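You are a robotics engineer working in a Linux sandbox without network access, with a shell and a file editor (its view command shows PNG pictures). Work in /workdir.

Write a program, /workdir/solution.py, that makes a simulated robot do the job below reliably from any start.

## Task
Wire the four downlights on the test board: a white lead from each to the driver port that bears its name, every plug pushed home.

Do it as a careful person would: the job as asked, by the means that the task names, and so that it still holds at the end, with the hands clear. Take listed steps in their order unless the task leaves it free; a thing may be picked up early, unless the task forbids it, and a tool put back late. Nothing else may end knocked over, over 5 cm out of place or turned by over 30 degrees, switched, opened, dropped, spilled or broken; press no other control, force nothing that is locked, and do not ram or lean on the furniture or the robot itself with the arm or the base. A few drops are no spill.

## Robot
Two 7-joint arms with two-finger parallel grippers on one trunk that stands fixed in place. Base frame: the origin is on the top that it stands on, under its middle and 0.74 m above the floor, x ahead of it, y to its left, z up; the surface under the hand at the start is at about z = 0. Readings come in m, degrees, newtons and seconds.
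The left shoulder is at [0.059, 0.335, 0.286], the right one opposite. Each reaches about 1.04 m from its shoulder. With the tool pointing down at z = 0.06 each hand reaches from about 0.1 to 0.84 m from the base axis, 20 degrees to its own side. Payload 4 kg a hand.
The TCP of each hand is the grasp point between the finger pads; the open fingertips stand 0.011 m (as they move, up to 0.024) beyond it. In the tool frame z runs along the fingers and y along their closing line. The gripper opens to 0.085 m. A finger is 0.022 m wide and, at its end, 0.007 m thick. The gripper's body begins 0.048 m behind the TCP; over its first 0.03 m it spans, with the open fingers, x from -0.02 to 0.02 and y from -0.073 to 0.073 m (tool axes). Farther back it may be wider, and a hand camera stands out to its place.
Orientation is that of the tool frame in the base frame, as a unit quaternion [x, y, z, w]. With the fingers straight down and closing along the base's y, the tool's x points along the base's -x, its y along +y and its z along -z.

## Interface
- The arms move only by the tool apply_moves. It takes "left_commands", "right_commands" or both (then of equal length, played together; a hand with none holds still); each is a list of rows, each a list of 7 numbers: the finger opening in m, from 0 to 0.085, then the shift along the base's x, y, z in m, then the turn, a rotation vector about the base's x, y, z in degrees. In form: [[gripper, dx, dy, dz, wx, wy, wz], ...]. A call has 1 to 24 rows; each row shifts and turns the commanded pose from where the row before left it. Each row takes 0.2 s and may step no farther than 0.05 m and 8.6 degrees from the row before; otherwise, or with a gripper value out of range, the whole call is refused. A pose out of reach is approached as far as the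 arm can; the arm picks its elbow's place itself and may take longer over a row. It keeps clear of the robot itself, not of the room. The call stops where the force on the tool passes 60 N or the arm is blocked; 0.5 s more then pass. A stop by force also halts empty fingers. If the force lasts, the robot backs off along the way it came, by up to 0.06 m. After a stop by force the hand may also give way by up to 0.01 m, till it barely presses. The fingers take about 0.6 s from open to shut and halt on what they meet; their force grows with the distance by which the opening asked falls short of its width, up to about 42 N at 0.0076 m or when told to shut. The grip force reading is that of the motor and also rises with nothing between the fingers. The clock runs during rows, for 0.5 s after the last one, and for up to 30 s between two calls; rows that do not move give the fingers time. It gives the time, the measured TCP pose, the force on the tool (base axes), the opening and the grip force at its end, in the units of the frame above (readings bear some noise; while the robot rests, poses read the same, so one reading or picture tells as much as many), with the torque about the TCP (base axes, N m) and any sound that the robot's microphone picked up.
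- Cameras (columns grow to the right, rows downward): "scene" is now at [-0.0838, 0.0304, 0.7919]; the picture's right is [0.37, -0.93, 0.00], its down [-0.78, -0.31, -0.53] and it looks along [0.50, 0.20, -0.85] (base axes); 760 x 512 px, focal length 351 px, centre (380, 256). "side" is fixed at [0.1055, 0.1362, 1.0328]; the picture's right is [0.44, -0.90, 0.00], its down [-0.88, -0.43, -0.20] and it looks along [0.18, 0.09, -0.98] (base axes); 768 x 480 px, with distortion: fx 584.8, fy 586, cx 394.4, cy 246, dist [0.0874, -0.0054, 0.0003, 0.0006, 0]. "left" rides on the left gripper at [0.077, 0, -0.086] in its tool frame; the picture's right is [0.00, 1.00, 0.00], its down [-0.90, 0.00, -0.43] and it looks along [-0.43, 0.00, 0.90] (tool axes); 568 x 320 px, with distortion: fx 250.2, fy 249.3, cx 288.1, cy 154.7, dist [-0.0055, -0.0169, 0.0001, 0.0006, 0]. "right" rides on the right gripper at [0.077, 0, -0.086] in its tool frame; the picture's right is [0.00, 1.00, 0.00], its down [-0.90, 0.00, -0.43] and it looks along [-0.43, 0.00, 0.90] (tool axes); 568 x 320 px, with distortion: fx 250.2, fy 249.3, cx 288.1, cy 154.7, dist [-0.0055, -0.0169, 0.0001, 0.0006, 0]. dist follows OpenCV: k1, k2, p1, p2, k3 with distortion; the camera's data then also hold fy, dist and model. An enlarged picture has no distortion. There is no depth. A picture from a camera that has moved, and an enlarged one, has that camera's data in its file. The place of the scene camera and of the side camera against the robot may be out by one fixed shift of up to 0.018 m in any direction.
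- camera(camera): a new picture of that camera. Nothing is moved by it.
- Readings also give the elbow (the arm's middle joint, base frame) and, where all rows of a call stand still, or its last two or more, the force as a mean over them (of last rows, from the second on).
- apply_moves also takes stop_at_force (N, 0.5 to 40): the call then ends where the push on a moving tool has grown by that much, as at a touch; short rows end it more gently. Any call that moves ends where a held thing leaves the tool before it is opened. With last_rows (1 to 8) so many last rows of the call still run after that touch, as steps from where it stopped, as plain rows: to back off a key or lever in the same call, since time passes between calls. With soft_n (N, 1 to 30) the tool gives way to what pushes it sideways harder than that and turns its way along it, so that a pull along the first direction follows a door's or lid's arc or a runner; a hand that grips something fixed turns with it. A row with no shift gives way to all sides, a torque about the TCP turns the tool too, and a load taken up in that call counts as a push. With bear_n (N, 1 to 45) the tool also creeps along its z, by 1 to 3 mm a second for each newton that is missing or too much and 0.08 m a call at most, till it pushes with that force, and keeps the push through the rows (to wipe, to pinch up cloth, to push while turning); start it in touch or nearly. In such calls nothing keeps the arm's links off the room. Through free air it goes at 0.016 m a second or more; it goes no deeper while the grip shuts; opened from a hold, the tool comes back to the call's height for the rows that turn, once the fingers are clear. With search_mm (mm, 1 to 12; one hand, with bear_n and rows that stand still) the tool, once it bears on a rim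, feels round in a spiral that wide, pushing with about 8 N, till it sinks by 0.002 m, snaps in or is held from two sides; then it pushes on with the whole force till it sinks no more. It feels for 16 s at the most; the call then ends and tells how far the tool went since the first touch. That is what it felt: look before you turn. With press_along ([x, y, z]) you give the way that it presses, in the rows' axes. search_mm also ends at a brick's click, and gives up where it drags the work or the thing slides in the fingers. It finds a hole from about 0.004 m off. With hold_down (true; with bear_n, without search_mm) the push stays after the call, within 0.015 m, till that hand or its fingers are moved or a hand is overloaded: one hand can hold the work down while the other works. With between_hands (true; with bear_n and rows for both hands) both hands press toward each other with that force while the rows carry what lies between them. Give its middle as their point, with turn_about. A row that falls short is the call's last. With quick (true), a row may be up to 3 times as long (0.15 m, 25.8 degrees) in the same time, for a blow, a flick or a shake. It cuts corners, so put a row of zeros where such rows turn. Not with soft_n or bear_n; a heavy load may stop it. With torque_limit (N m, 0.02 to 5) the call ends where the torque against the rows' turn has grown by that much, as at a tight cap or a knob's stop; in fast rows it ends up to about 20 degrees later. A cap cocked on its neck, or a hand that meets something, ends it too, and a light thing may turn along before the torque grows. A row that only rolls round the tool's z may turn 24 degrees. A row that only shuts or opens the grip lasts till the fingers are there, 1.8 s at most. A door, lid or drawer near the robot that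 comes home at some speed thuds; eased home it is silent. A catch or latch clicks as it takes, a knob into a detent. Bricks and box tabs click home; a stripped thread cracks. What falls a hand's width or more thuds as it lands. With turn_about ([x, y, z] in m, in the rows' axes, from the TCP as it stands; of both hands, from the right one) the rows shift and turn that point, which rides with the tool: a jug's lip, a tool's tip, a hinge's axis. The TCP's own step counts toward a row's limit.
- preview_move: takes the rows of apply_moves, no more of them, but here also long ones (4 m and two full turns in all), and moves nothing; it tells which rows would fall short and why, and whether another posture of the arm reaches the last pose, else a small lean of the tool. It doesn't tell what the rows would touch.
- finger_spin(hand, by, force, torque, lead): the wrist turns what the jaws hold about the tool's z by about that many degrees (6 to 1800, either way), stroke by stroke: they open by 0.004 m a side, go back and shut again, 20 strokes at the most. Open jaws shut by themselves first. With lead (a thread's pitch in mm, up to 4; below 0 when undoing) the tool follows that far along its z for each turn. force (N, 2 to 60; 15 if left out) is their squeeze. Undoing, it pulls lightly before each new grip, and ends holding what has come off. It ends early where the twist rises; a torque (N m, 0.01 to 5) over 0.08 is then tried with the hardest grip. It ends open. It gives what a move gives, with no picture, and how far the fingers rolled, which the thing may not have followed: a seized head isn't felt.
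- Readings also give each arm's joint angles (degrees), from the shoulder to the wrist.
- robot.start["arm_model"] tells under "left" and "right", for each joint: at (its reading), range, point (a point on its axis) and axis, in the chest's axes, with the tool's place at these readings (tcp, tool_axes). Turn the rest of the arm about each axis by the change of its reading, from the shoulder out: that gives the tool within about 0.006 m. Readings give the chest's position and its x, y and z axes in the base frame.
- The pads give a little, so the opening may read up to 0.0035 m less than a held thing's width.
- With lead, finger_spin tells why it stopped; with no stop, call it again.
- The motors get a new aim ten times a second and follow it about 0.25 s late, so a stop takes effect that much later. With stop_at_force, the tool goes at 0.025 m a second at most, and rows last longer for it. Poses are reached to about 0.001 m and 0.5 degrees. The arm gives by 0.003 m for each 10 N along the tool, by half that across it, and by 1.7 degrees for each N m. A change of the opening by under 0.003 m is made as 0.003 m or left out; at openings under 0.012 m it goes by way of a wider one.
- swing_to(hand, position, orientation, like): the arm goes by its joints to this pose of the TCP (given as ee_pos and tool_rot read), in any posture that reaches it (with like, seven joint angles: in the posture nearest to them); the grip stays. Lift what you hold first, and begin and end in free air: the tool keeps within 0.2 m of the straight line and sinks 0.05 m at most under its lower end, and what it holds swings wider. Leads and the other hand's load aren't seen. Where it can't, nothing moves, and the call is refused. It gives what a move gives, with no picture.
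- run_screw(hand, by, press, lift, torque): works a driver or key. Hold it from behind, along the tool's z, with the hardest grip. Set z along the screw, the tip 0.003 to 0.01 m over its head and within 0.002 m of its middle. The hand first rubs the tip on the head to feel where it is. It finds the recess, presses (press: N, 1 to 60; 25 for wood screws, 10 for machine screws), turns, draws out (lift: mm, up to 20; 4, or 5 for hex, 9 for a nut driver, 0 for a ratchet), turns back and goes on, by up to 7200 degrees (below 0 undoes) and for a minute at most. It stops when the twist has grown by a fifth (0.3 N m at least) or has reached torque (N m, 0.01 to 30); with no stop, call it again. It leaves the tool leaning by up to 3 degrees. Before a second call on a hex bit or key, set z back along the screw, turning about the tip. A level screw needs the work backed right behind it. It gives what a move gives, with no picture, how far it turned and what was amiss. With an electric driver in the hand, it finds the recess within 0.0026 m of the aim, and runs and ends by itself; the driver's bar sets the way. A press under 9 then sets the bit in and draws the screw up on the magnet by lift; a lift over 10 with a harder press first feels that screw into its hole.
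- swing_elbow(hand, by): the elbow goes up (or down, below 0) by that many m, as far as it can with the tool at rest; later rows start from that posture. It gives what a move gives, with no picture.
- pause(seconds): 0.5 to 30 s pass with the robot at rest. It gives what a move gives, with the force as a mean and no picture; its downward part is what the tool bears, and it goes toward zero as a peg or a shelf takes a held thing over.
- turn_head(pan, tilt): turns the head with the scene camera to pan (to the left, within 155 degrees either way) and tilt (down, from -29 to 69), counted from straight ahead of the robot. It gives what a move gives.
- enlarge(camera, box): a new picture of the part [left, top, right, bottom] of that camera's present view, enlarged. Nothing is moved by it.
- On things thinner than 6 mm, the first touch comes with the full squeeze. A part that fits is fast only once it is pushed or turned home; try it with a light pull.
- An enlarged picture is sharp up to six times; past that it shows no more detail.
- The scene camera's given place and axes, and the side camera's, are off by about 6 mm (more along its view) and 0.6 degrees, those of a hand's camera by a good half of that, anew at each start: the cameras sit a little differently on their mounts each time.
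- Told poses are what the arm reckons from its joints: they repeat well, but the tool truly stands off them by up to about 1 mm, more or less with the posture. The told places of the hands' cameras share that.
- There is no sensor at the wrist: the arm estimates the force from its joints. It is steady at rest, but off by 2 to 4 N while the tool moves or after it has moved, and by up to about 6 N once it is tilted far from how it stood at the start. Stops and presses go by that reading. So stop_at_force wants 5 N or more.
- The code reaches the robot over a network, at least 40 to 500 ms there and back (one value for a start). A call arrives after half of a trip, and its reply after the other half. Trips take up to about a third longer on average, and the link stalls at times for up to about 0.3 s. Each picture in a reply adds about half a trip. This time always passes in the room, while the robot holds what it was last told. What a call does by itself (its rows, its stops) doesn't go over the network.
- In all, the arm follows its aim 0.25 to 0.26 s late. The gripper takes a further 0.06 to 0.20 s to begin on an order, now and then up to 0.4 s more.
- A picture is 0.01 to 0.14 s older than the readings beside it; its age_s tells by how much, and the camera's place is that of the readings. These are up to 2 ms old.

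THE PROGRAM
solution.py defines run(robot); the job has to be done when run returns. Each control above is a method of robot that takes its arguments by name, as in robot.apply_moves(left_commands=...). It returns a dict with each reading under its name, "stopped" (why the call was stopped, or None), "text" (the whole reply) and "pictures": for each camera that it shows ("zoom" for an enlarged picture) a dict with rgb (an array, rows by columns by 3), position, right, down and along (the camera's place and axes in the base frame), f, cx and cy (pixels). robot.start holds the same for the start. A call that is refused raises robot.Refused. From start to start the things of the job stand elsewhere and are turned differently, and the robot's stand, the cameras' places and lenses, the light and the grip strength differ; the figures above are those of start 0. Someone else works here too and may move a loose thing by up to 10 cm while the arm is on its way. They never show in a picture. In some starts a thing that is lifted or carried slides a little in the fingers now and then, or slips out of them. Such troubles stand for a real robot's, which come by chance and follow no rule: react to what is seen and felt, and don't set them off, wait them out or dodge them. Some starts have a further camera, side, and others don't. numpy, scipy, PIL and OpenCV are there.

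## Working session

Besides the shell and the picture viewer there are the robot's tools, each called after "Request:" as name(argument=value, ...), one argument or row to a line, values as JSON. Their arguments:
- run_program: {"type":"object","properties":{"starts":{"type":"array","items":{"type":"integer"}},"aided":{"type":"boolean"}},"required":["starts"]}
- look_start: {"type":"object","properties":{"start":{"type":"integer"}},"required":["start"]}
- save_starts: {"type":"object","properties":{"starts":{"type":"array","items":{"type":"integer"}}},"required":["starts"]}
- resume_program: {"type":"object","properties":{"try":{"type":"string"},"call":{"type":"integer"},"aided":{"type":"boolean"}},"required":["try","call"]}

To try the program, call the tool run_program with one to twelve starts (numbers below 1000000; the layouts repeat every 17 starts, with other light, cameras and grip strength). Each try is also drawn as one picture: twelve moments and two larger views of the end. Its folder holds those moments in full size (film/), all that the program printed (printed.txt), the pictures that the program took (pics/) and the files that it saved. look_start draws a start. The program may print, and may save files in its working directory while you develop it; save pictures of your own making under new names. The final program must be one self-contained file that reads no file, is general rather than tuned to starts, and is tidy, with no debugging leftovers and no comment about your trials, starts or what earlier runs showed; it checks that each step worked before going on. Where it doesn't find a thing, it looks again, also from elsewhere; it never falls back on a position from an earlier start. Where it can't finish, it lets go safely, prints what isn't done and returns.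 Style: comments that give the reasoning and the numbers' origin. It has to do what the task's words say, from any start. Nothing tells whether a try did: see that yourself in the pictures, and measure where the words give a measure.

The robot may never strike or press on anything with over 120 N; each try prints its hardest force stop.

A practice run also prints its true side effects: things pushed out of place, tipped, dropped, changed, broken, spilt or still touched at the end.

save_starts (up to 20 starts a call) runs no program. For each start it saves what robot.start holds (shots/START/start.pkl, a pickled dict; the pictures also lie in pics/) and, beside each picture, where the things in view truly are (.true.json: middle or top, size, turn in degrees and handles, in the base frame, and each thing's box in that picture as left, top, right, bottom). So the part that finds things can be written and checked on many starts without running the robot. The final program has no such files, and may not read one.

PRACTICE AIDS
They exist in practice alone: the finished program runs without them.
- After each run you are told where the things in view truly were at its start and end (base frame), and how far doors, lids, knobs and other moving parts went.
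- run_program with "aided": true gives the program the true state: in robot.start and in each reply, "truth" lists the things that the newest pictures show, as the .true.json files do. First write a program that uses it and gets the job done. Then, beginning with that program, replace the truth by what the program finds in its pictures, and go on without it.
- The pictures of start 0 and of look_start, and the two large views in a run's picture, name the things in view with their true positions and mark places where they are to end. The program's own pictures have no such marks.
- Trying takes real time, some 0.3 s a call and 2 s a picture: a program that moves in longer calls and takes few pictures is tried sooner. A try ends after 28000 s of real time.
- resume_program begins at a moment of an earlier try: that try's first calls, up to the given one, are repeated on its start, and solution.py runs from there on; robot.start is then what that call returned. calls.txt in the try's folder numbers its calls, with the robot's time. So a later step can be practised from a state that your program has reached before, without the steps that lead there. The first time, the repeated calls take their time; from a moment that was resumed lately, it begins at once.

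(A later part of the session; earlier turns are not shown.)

```bash
cd /workdir; sed -n 420,810p src/h_job.py
```

```text
    def carry(self, plug, held, *poses):
        """Moves the held plug, and stops if its cord catches on something."""
        arrived = self.arm.glide(*poses, pace=0.02, stop_at_force=15)
        at, axes = self.arm.pose
        plug.at, plug.axes = at + axes @ held.at, axes @ held.axes
        if not self.holding():
            raise Failed("the plug slipped out of the fingers")
        if not arrived:
            raise Failed("the hand was stopped with the plug in it")

    def set_down(self, plug, held, at, axes):
        self.carry(plug, held, (at + 0.012 * Z, axes))
        self.arm.glide((at + 0.0005 * Z, axes), pace=0.005, stop_at_force=10)
        plug.at = self.arm.pose[0] + axes @ held.at

    def let_go(self):
        """Opens the fingers only a little, so that they push nothing, and draws them back."""
        arm = self.arm
        if arm.aim[0][2] < VIEW_HEIGHT - 0.01 or arm.asked_opening == 0:
            arm.grip(STRADDLE + 0.004)
            arm.shift(-0.04 * arm.aim[1][:, 2], pace=0.015)
        arm.rise()

    def move_plug(self, plug, spot):
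        """Lays the plug in that spot, and gives the grasp by which it is still held.

        A plug that can't be grasped is dislodged instead, and None is given.
        """
        scene = self.scene
        obstacles = scene.obstacles(plug)
        for grasp in itertools.islice(self.moving_grasps(plug, obstacles), 30):
            at, axes = grasp.pose(spot, lean=0)
            if clearance(at, axes, STRADDLE, obstacles) > 0.001 and self.reachable(at, axes) is not None:
                break
        else:
            return self.dislodge(plug)
        self.pick(plug, grasp)
        # Just over the other plugs, or over the seated ones if it starts on the board.
        rise = max(0.11 - plug.at[2], 0) if scene.board.height(plug.at) else 0.022
        start, start_axes = self.arm.aim
        lifted, over = start + rise * Z, np.append(at[:2], max(start[2] + rise, at[2] + 0.022))
        # The wrist can't turn all the way round, so the camera passes on the side away from the arm.
        yaws = [wrap(bearing(frame[:, 1]) + 90 - scene.board.yaw) for frame in (start_axes, axes)]
        halfway = ((lifted + over) / 2, turn(Z, (yaws[1] - yaws[0]) / 2) @ start_axes)
        self.carry(plug, grasp.held(), (lifted, start_axes), halfway, (over, axes))
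        self.set_down(plug, grasp.held(), at, axes)
        plug.update(spot)
        return grasp

    def in_hand(self, held):
        """Looks at the plug between the fingers, where it may have slid. Gives it in the tool frame."""
        at, axes = self.arm.pose
        view = self.arm.look(at + axes @ held.at, 0.12)
        guess = Plug(view.tool_at + view.tool_axes @ held.at, view.tool_axes @ held.axes)
        fits = [fit_plug([view], Plug(guess.at + slide * guess.pin, guess.axes),
                         np.array([0.003, 0.0007, 0.001, 0.005, 0.03, 0.01]), 0.0007)
                for slide in (0, 0.005, -0.005)]
        seen, share = max(fits, key=lambda fit: fit[1])
        if share < 0.3:
            return held
        return Plug((seen.at - view.tool_at) @ view.tool_axes, view.tool_axes.T @ seen.axes)

    def push(self, **options):
        """Presses straight down with up to 45 N. Tells whether the plug snapped home."""
        self.arm.play([STILL] * 5, bear_n=45, press_along=[0, 0, -1], **options)
        return "snap" in self.arm.reading["text"]

    def insert(self, plug, held, socket):
        """Sets the held plug's pin into the socket under it, and pushes."""
        arm, board = self.arm, self.scene.board
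        axes = arm.aim[1]
        # The camera can't see well how far off the pin is, so further tries go nearer and farther.
        for out in (0, 0.005, -0.005):
            held = self.in_hand(held)
            at = board.sockets[socket] + out * board.axes[:, 0] - axes @ held.place(PIN_TIP * X)
            arm.glide((at + 0.010 * Z, axes), (at + 0.003 * Z, axes), pace=0.005, stop_at_force=10)
            snapped = self.push(search_mm=5)
            if not self.holding():
                return
            tip = arm.pose[0] + axes @ self.in_hand(held).place(PIN_TIP * X)
            if snapped or tip[2] < board.sockets[socket][2] - 0.004:
                # A search may end with the pin half in, or at the snap just short of home.
                self.push()
                return
            self.carry(plug, held, (at + 0.012 * Z, axes))
        raise Failed("the pin didn't find the socket")

    def plug_in(self, plug, grasp, socket):
        """Takes the held plug to a socket and pushes it in; if it won't go in, lays it back."""
        arm, scene, board = self.arm, self.scene, self.scene.board
        held, (start, start_axes) = grasp.held(), arm.aim
        axes = tool_axes(board.yaw, grasp.tilt - 90)
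        at = board.sockets[socket] - axes @ held.place(PIN_TIP * X)
        # The hand first comes upright and then turns, all before the board and high enough to pass
        # the seated plugs. Heading for the socket from the outset keeps the cord slack.
        front = np.append((at + 0.10 * board.axes[:, 0])[:2], 0.15)
        upright = (np.append((0.7 * start + 0.3 * front)[:2], 0.11), tool_axes(bearing(plug.pin), -5))
        way = [(start + 0.03 * Z, start_axes), upright, (front, axes), (at + 0.06 * Z, axes)]
        try:
            self.carry(plug, held, *way, (at + 0.012 * Z, axes))
            self.insert(plug, held, socket)
        except Failed:
            arm.grip(0.0)
            if self.holding():
                reached = np.argmin([np.linalg.norm(place - arm.aim[0]) for place, _ in way])
                self.carry(plug, held, *way[reached::-1])
                self.set_down(plug, held, start, start_axes)
            raise
        scene.loose.remove(plug)
        plug.update(scene.home_pose(socket))
        scene.seated[socket] = plug
        # In doubt, a plug is pressed once more.
        self.secure(socket, HOME_GAP - 0.0004)

    def regrasp(self, socket, gap):
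        """Takes hold of a plug that stands `gap` over home. Tells whether that worked."""
        arm = self.arm
        axes = tool_axes(self.scene.board.yaw, HIGH_GRASP.tilt - 90)
        at = self.scene.home_pose(socket).at + gap * Z - axes @ HIGH_GRASP.held().at
        back = at - 0.05 * axes[:, 2]
        arm.asked_opening = STRADDLE + 0.004
        if not (arm.glide((np.append(back[:2], VIEW_HEIGHT), axes), (back, axes))
                and arm.glide((at, axes), pace=0.01, stop_at_force=12)):
            return False
        arm.grip(0.0)
        return self.holding()

    def reseat(self, socket, detour):
        """Pulls the regrasped plug out, takes it toward that pose, and puts it in anew."""
        arm, plug, held = self.arm, self.scene.seated[socket], HIGH_GRASP.held()
        at, axes = arm.aim
        over = (at + 0.07 * Z, axes)
        try:
            arm.shift(0.025 * Z, pace=0.004)
            # The detour ends early where the cord holds the hand back.
            arm.glide(over, detour, pace=0.02, stop_at_force=12)
            self.carry(plug, held, over, (at + 0.022 * Z, axes))
            self.insert(plug, held, socket)
        finally:
            plug.update(self.scene.home_pose(socket))

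    def secure(self, socket, tolerance=HOME_GAP):
        """Gets the plug in a socket home if it stands short. Tells whether it was home already."""
        scene = self.scene
        side = np.sign(SOCKETS[scene.mate[socket], 1] - SOCKETS[socket, 1])
        for tries in range(8):
            self.let_go()
            gap = scene.gap_under(socket)
            if gap is None:
                scene.loose.append(scene.seated.pop(socket))
                raise Failed("the plug doesn't stand in its socket")
            if gap < (HOME_GAP if tries else tolerance):
                return tries == 0
            if not self.regrasp(socket, gap):
                continue
            if tries % 2 == 0:
                self.push()
            else:
                # Where pushing doesn't help, a cord is caught under the plug's edge. A cord keeps
                # some of each bend, so after a detour it lies another way.
                at, axes = self.arm.aim
                out, aside = self.dice.uniform(0, 0.08), self.dice.uniform(0.03, 0.10)
                self.reseat(socket, (at + scene.board.axes @ [out, side * aside, 0.15], axes))
        raise Failed("a plug won't go home")

    def haul(self, plug, socket):
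        """Draws a plug that is hemmed in 9 cm toward the open, by its other end in that socket."""
        board = self.scene.board
        away = turn(Z, board.yaw - 65 * self.side_of(plug))[:, 0]
        target = np.append((plug.at + (LEAD_LENGTH + 0.09) * away)[:2], 0.17)
        if self.regrasp(socket, 0):
            self.reseat(socket, (target, tool_axes(board.yaw, 0)))
        self.secure(socket)
        self.shoved_at.clear()

    # ------------------------------------------------------------------ the leads

    def light_for(self, middle):
        """The light for a lead whose middle is at that y, and how far aside its sockets' middle is.

        The inner lights go first, as the cords of the outer ones pass over their sockets.
        """
        y, scene = SOCKETS[:, 1], self.scene
        aside = {k: abs((y[k] + y[scene.mate[k]]) / 2 - middle) for k in LIGHTS}
        light = min(LIGHTS, key=lambda k: (k in scene.seated or scene.mate[k] in scene.seated,
                                           abs(y[k]), aside[k]))
        return light, aside[light]

    def middle_of(self, plug):
        """The middle of the plug's lead, in the board's frame."""
        board, other = self.scene.board, self.scene.other_end(plug)
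        if other:
            return board.local((plug.at + other.at) / 2)
        return board.local(plug.at) - self.side_of(plug) * LEAD_LENGTH / 2 * Y

    def precedence(self, plug):
        """Leads next to the board go first, so that no wired cord is laid across a loose one."""
        x, y, _ = self.middle_of(plug)
        trouble = sum(end.trouble for end in (plug, self.scene.other_end(plug)) if end)
        return x + 0.3 * self.light_for(y)[1] + 0.02 * trouble

    def tug(self):
        """Pulls a plug of an unknown lead outward. The plug that follows is its other end."""
        scene = self.scene
        unknown = sorted((plug for plug in scene.loose if plug.lead is None), key=self.precedence)
        # Where there is no room for a long pull, any move may let the distances tell.
        for pull, plug in itertools.product((TUG, TUG / 2, None), unknown):
            if spot := self.clear_spot(plug, pull):
                break
        else:
            raise Failed("the ends of a lead can't be made out")
        plug.trouble += 1
        scene.refresh(plug)
        self.move_plug(plug, spot)
        self.let_go()
        moved = scene.survey()
        pulled = [other for other in scene.loose if apart(other, spot) < 0.025]
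        # A lead that is dragged lies taut. Others that it took along are unlikely to end so.
        followers = [other for other in moved
                     if pulled and -0.025 < apart(other, pulled[0]) - LEAD_LENGTH < 0.007]
        if len(pulled) == len(followers) == 1:
            pulled[0].lead = followers[0].lead = next(scene.lead_numbers)
            pulled[0].trouble = 0

    def next_plug(self):
        """The plug to put in next and its socket; no plug if a lead has to be made out first."""
        scene = self.scene
        for socket in scene.half_wired():
            plug = scene.other_end(scene.seated[scene.mate[socket]])
            if plug or len(scene.loose) + len(scene.seated) == 8:
                return plug, socket
        known = [plug for plug in scene.loose if plug.lead is not None]
        if not known:
            return None, None
        # A lead that is yet to be made out may wait a little.
        plug = min(scene.loose, key=lambda end: self.precedence(end) + 0.03 * (end not in known))
        if plug not in known:
            return None, None
        ends = sorted((plug, scene.other_end(plug)), key=self.side_of)
        light, _ = self.light_for(self.middle_of(plug)[1])
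        sockets = sorted((light, scene.mate[light]), key=lambda k: SOCKETS[k, 1])
        # A slack cord is stiff enough to push or flip its free end, so the end that leaves the
        # lead more stretched goes first, if it can be got at.
        first = max((0, 1), key=lambda k: (not self.hemmed_in(ends[k]),
                                           apart(ends[1 - k], scene.home_pose(sockets[k]))))
        return ends[first], sockets[first]

    def take(self, plug):
        """Takes the plug in the grasp for plugging in. Gives that, or None if it was only moved."""
        scene = self.scene
        obstacles = scene.obstacles(plug)
        # What has failed isn't simply repeated: the plug is laid out afresh, or dragged elsewhere.
        if plug.trouble % 4 == 0:
            return self.dislodge(plug)
        if grasp := plug.trouble % 2 and self.plugging_grasp(plug, obstacles):
            self.pick(plug, grasp)
            return grasp
        old = self.move_aside(plug)
        if grasp := old and old.camera > 0 and self.plugging_grasp(plug, obstacles):
            self.lean_over(plug, old, grasp)
        return grasp

    def move_aside(self, plug):
        spot = self.clear_spot(plug, pull=None)
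        if spot is None:
            raise Failed("there is no clear spot for the plug")
        return self.move_plug(plug, spot)

    def step(self):
        """Does the next thing that is needed toward wiring the leads."""
        scene = self.scene
        scene.pair_up()
        on_board = [plug for plug in scene.loose if scene.board.height(plug.at) and plug.trouble < 2]
        plug, socket = (on_board[0], None) if on_board else self.next_plug()
        if plug is None:
            return self.tug()
        plug.trouble += 1
        scene.refresh(plug)
        if socket is None:
            self.move_aside(plug)
        elif grasp := self.take(plug):
            self.plug_in(plug, grasp, socket)

    def arc_forward(self, point, along, fingers, flip):
        """Poses that take a cord at that point and tip its arch over to the front.

        `along` is the cord's direction there, `fingers` the hand's, and `flip` the way round that
        the hand is held. The first pose stands 7 cm off the cord.
        """
        board = self.scene.board
        # Turning about the line of the plugs' tails pulls on none of them.
        hinge = board.place([0.008, 0, 0.085])
        back, _, up = (point - hinge) @ board.axes
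        first, poses = np.degrees(np.arctan2(back, up)), []
        for angle in [*np.linspace(first, 55, 7), 78, 100]:
            # The fingers end up pointing at the sockets, so that the cord slides off their tips.
            share = min((angle - first) / (55 - first), 1)
            swung = turn(board.axes[:, 1], angle - first)
            z = unit((1 - share) * fingers + share * tool_axes(board.yaw, -55)[:, 2])
            y = flip * unit(np.cross(z, swung @ along))
            poses.append((hinge + swung @ (point - hinge), np.stack([np.cross(y, z), y, z], 1)))
        return [(point - 0.07 * fingers, poses[0][1])] + poses

    def way_forward(self, pieces):
        """An arc for one of those pieces of cord that the arm can follow, or None."""
        kinematics = self.arm.kinematics
        pedestal = [kinematics.foot + turn(Z, around) @ [PEDESTAL, 0, z]
                    for around in range(-120, 121, 10) for z in np.arange(0, 0.3, 0.01)]
        obstacles = np.vstack([self.scene.obstacles(None), pedestal])
        # A cord that sags behind the driver leaves little room, and is reached only from the side.
        for room, (start, along), out, lean, side, flip in itertools.product(
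                (0.012, 0.004), pieces, (0.03, 0.05), (35, 45, 55, 65),
                sorted(range(-100, 101, 25), key=abs), (1, -1)):
            fingers = tool_axes(side, -lean)[:, 2]
            if abs(fingers @ along) > 0.67:
                continue
            way = self.arc_forward(start + out * along, along, fingers, flip)
            camera_up = way[0][1][:, 0] @ (X + Z) > -0.3
            if (camera_up and all(clearance(*pose, 0.03, obstacles) > room for pose in way[1::-1])
                    and all(clearance(*pose, 0, obstacles) > 0.004 for pose in way[2:])
                    and kinematics.follows(way)):
                return way
        return None

    def free_arm(self, pieces):
        """Tips the arch of a cord that has fallen back against the arm over to the front."""
        arm, way = self.arm, self.way_forward(pieces)
        if way is None:
            raise Failed("a cord that lies against the arm is out of reach")
        before, onto, *swung = way
        arm.swing(np.append(before[0][:2], max(before[0][2] + 0.07, TRAVEL_HEIGHT)), before[1])
        arm.asked_opening = 0.03
        if arm.glide(before) and arm.glide(onto, pace=0.01, stop_at_force=10):
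            arm.grip(0.0)
            # The cord springs back part of the way, so it is bent well over and held there.
            if arm.glide(*swung, pace=0.02, stop_at_force=8):
                self.robot.pause(seconds=5)
                arm.glide(swung[-2], swung[-3], stop_at_force=8)
            arm.grip(0.03)
            arm.shift(-0.03 * arm.aim[1][:, 2], pace=0.01, stop_at_force=8)

    def park_right_arm(self):
        """Back in front of its own shoulder, high over the table."""
        way = np.array([0.40, -0.45, 0.35]) - self.robot.start["right_ee_pos"]
        count = int(np.linalg.norm(way) / 0.04) + 1
        self.robot.apply_moves(right_commands=[[WIDE_OPEN, *(way / count).tolist(), 0, 0, 0]] * count)

    def run(self):
        scene = self.scene
        self.park_right_arm()
        scene.find_board()
        tidyings = 0
        # Four leads take 9 to 16 steps when nothing goes wrong.
        for _ in range(50):
            try:
                self.let_go()
                scene.survey()
                if len(scene.seated) < 8:
                    self.step()
                    continue
                pieces = scene.cords_at_arm()
                if pieces and tidyings < 6:
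                    tidyings += 1
                    self.free_arm(pieces)
                elif all([self.secure(socket) for socket in range(8)]):
                    break
            except Failed as failure:
                print(f"Trying again: {failure}.")
        else:
            raise Failed("too many steps have failed")
        if pieces:
            raise Failed("a cord still lies against the arm")

    def lights_left(self):
        """The lights that lack a plug at either end, counted from the board's right end."""
        scene = self.scene
        return [k + 1 for k in LIGHTS if k not in scene.seated or scene.mate[k] not in scene.seated]


def run(robot):
    job = Job(robot)
    try:
        job.run()
        print("All four lights are wired.")
    except (Failed, robot.Refused) as failure:
        print(f"Not finished: {failure}. Unwired lights, counted from the right: "
              f"{job.lights_left() or 'none'}.")
    job.let_go()
```

```bash
cd /workdir; cat src/c_view.py src/d_board.py
```

```text
# ---------------------------------------------------------------------------------- pictures

class View:
    """An enlarged (so undistorted) picture of the hand camera, with the pose it was taken from."""

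    def __init__(self, picture, opening, mount_error):
        self.rgb = np.asarray(picture["rgb"], np.float32)
        self.size = np.array(self.rgb.shape[1::-1])
        self.f, self.centre = picture["f"], np.array([picture["cx"], picture["cy"]])
        self.told_at = np.array(picture["position"])
        self.told_axes = np.array([picture[k] for k in ("right", "down", "along")]).T
        self.tool_axes = self.told_axes @ CAMERA_AXES.T
        self.tool_at = self.told_at - self.tool_axes @ CAMERA_AT
        self.opening = opening
        self.correct(mount_error)

    def correct(self, mount_error):
        """Applies the camera's shift and turn on its mount (camera axes; metres, radians)."""
        self.at = self.told_at + self.told_axes @ mount_error[:3]
        self.axes = self.told_axes @ Rotation.from_rotvec(mount_error[3:]).as_matrix()

    def project(self, points):
        v = (points - self.at) @ self.axes
        return self.centre + self.f * v[..., :2] / np.maximum(v[..., 2:], 1e-3)

    def ray(self, pixel):
        return unit(self.axes @ np.append((pixel - self.centre) / self.f, 1))

    def scale(self, point):
        """Pixels per metre at that point."""
        return self.f / max((point - self.at) @ self.axes[:, 2], 1e-3)

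    def clear(self, margin):
        """Mask of the pixels that the fingers, grown by `margin`, don't cover."""
        mask = np.ones(self.rgb.shape[:2], np.uint8)
        for low, high in finger_boxes(self.opening):
            box = self.tool_at + corners(low - margin, high + margin) @ self.tool_axes.T
            cv2.fillConvexPoly(mask, cv2.convexHull(self.project(box).astype(np.int32)), 0)
        return mask

    def sample(self, points, margin=0.004):
        """Colours at a grid of points, and which of the points are in sight."""
        uv = self.project(points).astype(np.float32)
        seen = cv2.remap(self.clear(margin), uv, None, cv2.INTER_NEAREST)
        rgb = cv2.remap(self.rgb, uv, None, cv2.INTER_LINEAR, borderMode=cv2.BORDER_REPLICATE)
        return rgb, seen > 0

    def shows(self, point, border):
        """Whether the point and all within `border` of it lie in the picture."""
        uv, r = self.project(point), border * self.scale(point)
        return bool((uv > r).all() and (uv < self.size - r).all())


def grid(middle, size, step, axes=np.eye(3)):
    """Points of a rectangle in the plane of the first two axes; rows run along the first."""
    u, v = (np.arange(-s / 2, s / 2 + step / 2, step) for s in size)
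    return middle + u[:, None, None] * axes[:, 0] + v[None, :, None] * axes[:, 1]


def at_cell(points, row, column):
    """The point of a grid at a fractional row and column."""
    return (points[0, 0] + row * (points[1, 0] - points[0, 0])
            + column * (points[0, 1] - points[0, 0]))


def disc(pixels):
    size = int(pixels) // 2 * 2 + 1
    return cv2.getStructuringElement(cv2.MORPH_ELLIPSE, (size, size))


def blobs(mask):
    """Yields each patch of a mask: its pixels, its middle, and its long and short half axes."""
    count, labels, stats, _ = cv2.connectedComponentsWithStats(mask.astype(np.uint8))
    for k in range(1, count):
        left, top, width, height, area = stats[k]
        if area >= 20:
            pixels = np.argwhere(labels[top:top + height, left:left + width] == k) + (top, left)
            yield pixels, pixels.mean(0), 2 * np.sqrt(np.linalg.eigvalsh(np.cov(pixels.T))[::-1] + 1e-6)


# ---------------------------------------------------------------------------------- the board

# Board frame: on the table under the middle of the driver's row of ports, y along the board,
# x toward the edge with the labels. Four lights' sockets, then the driver's four ports.
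SOCKETS = np.array([(0.017, y, 0.0405) for y in (-0.29, -0.17, 0.17, 0.29)]
                   + [(0.0, y, 0.0443) for y in (-0.069, -0.023, 0.023, 0.069)])
LIGHTS, PORTS = range(4), range(4, 8)
# What stands on the table there, as boxes: the plank, the driver, the junction boxes, the lamps.
BOARD_BOXES = np.array(
    [((-0.095, -0.345, 0), (0.052, 0.345, 0.012)), ((-0.040, -0.094, 0), (0.043, 0.094, 0.044))]
    + [((-0.001, y - 0.030, 0), (0.052, y + 0.030, 0.040)) for y in SOCKETS[:4, 1]]
    + [((-0.092, y - 0.043, 0), (-0.006, y + 0.043, 0.036)) for y in SOCKETS[:4, 1]])


def find_holes(view):
    """Round dark spots of a socket's size (7 mm) at the sockets' height.

    A socket mirrors the hand when seen from straight above, so the views for this are slanted.
    """
    step = 0.0004
    ahead = view.ray(view.size / 2)
    middle = view.at + ahead * (SOCKETS[:, 2].mean() - view.at[2]) / ahead[2]
    points = grid(middle, (0.4, 0.5), step)
    rgb, seen = view.sample(points)
    grey = cv2.GaussianBlur(rgb.mean(2), (0, 0), 1)
    around = cv2.medianBlur(grey.astype(np.uint8), 41)
    holes = []
    for pixels, cell, (long, short) in blobs((grey < 0.62 * around) & seen):
        solid = len(pixels) > 0.93 * np.pi * long * short
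        if solid and short > 0.83 * long and 0.0052 < (long + short) * step < 0.009:
            holes.append(at_cell(points, *cell))
    return holes


class Board:
    def __init__(self, x, y, z, yaw):
        self.at, self.yaw, self.axes = np.array([x, y, z]), yaw, turn(Z, yaw)
        self.sockets = self.place(SOCKETS)

    def place(self, points):
        return self.at + np.asarray(points) @ self.axes.T

    def local(self, points):
        return (points - self.at) @ self.axes

    def height(self, point, border=0.0):
        """Height of whatever of the board, or else the table, lies under that point."""
        p = self.local(point)[:2]
        under = ((p > BOARD_BOXES[:, 0, :2] - border) & (p < BOARD_BOXES[:, 1, :2] + border)).all(1)
        return BOARD_BOXES[under, 1, 2].max(initial=0.0)

    def surface(self):
        """Points 4 mm apart on the tops of the board's parts."""
        tops = [grid(np.append((low + high)[:2] / 2, high[2]), (high - low)[:2], 0.004)
                for low, high in BOARD_BOXES]
        return self.place(np.vstack([top.reshape(-1, 3) for top in tops]))


def match_board(holes):
    """The board pose that puts most sockets on seen holes, or None if fewer than six fit.

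    Each pair of holes is tried as each pair of sockets that lie as far apart.
    """
    holes = np.array(holes).reshape(-1, 3)[:, :2]
    best, best_misfit = None, np.inf
    pairs = [(i, j) for i, j in itertools.permutations(range(8), 2)
             if abs(SOCKETS[i, 1] - SOCKETS[j, 1]) > 0.1]
    for (a, b), (i, j) in itertools.product(itertools.combinations(holes, 2), pairs):
        span = SOCKETS[j, :2] - SOCKETS[i, :2]
        if abs(np.linalg.norm(b - a) - np.linalg.norm(span)) < 0.006:
            yaw = wrap(bearing(b - a) - bearing(span))
            board = Board(*(a - (turn(Z, yaw) @ SOCKETS[i])[:2]), 0.0, yaw)
            off = np.linalg.norm(board.sockets[:, None, :2] - holes, axis=2).min(1)
            misfit = np.minimum(off, 0.008).sum()
            if (off < 0.008).sum() >= 6 and misfit < best_misfit:
                best, best_misfit = board, misfit
    return best


def calibrate(views, rough):
    """Fits the board's pose and the camera's error on its mount to the holes in all views."""
    sightings = []
    for view in views:
        for hole in find_holes(view):
            off = np.linalg.norm(rough.sockets[:, :2] - hole[:2], axis=1)
            if off.min() < 0.014:
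                sightings.append((view, off.argmin(), view.project(hole)))

    def misfit(x):
        sockets = Board(*x[6:]).sockets
        for view in views:
            view.correct(x[:6])
        errors = [(view.project(sockets[k]) - uv) / view.scale(sockets[k]) / 0.0003
                  for view, k, uv in sightings]
        # Expected sizes: 4 mm and 0.35 degrees on the mount, and the table at z = 0.
        return np.concatenate(errors + [x[:3] / 0.004, x[3:6] / 0.006, [x[8] / 0.0004]])

    fit = least_squares(misfit, np.r_[np.zeros(6), rough.at, rough.yaw], loss="soft_l1",
                        x_scale=[0.001] * 9 + [0.1])
    if len(sightings) < 14 or np.median(np.abs(misfit(fit.x))) > 2:
        raise Failed("the sockets don't agree between the pictures")
    return Board(*fit.x[6:]), fit.x[:6]


def lettering(views, board, socket):
    """The name beside a socket, seen square-on at 0.25 mm a pixel, as bright letters on dark."""
    offset, size = (0.0245, (0.0155, 0.045)) if socket in LIGHTS else (0.030, (0.018, 0.041))
    middle = board.sockets[socket] + offset * board.axes[:, 0]
    points = grid(middle, size, 0.00025, board.axes)
    patches = []
    for view in views:
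        rgb, seen = view.sample(points)
        if seen.all():
            # Lights have white on blue, which differ most in red; ports have black on white.
            ink = np.log(rgb[..., 0] + 10) * (1 if socket in LIGHTS else -1)
            patches.append((view.scale(middle) ** 2, (ink - ink.mean()) / ink.std()))
    if not patches:
        raise Failed("a label is not in sight")
    return (sum(w * patch for w, patch in patches) / sum(w for w, _ in patches)).astype(np.float32)


def likeness(light, port):
    """Best correlation of two letterings; a long name is set smaller to fit a port's label."""
    rows, columns = (np.flatnonzero((light > 0.5).mean(axis) > 0.08) for axis in (1, 0))
    if len(rows) < 10 or len(columns) < 10:
        return 0.0
    word = light[rows[0]:rows[-1] + 1, columns[0]:columns[-1] + 1]
    field = np.pad(port, 30, constant_values=np.percentile(port, 30))
    return max(cv2.matchTemplate(field, cv2.resize(word, None, fx=s, fy=s),
                                 cv2.TM_CCOEFF_NORMED).max() for s in np.arange(0.8, 1.25, 0.015))


def match_names(views, board):
    """For each light, the port with the same lettering."""
    words = [lettering(views, board, socket) for socket in range(8)]
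    score = {(a, b): likeness(words[a], words[b]) for a in LIGHTS for b in PORTS}
    ranked = sorted((sum(score[pair] for pair in zip(LIGHTS, order)), order)
                    for order in itertools.permutations(PORTS))
    if ranked[-1][0] - ranked[-2][0] < 0.15:
        raise Failed("the labels can't be told apart")
    return dict(zip(LIGHTS, ranked[-1][1]))
```

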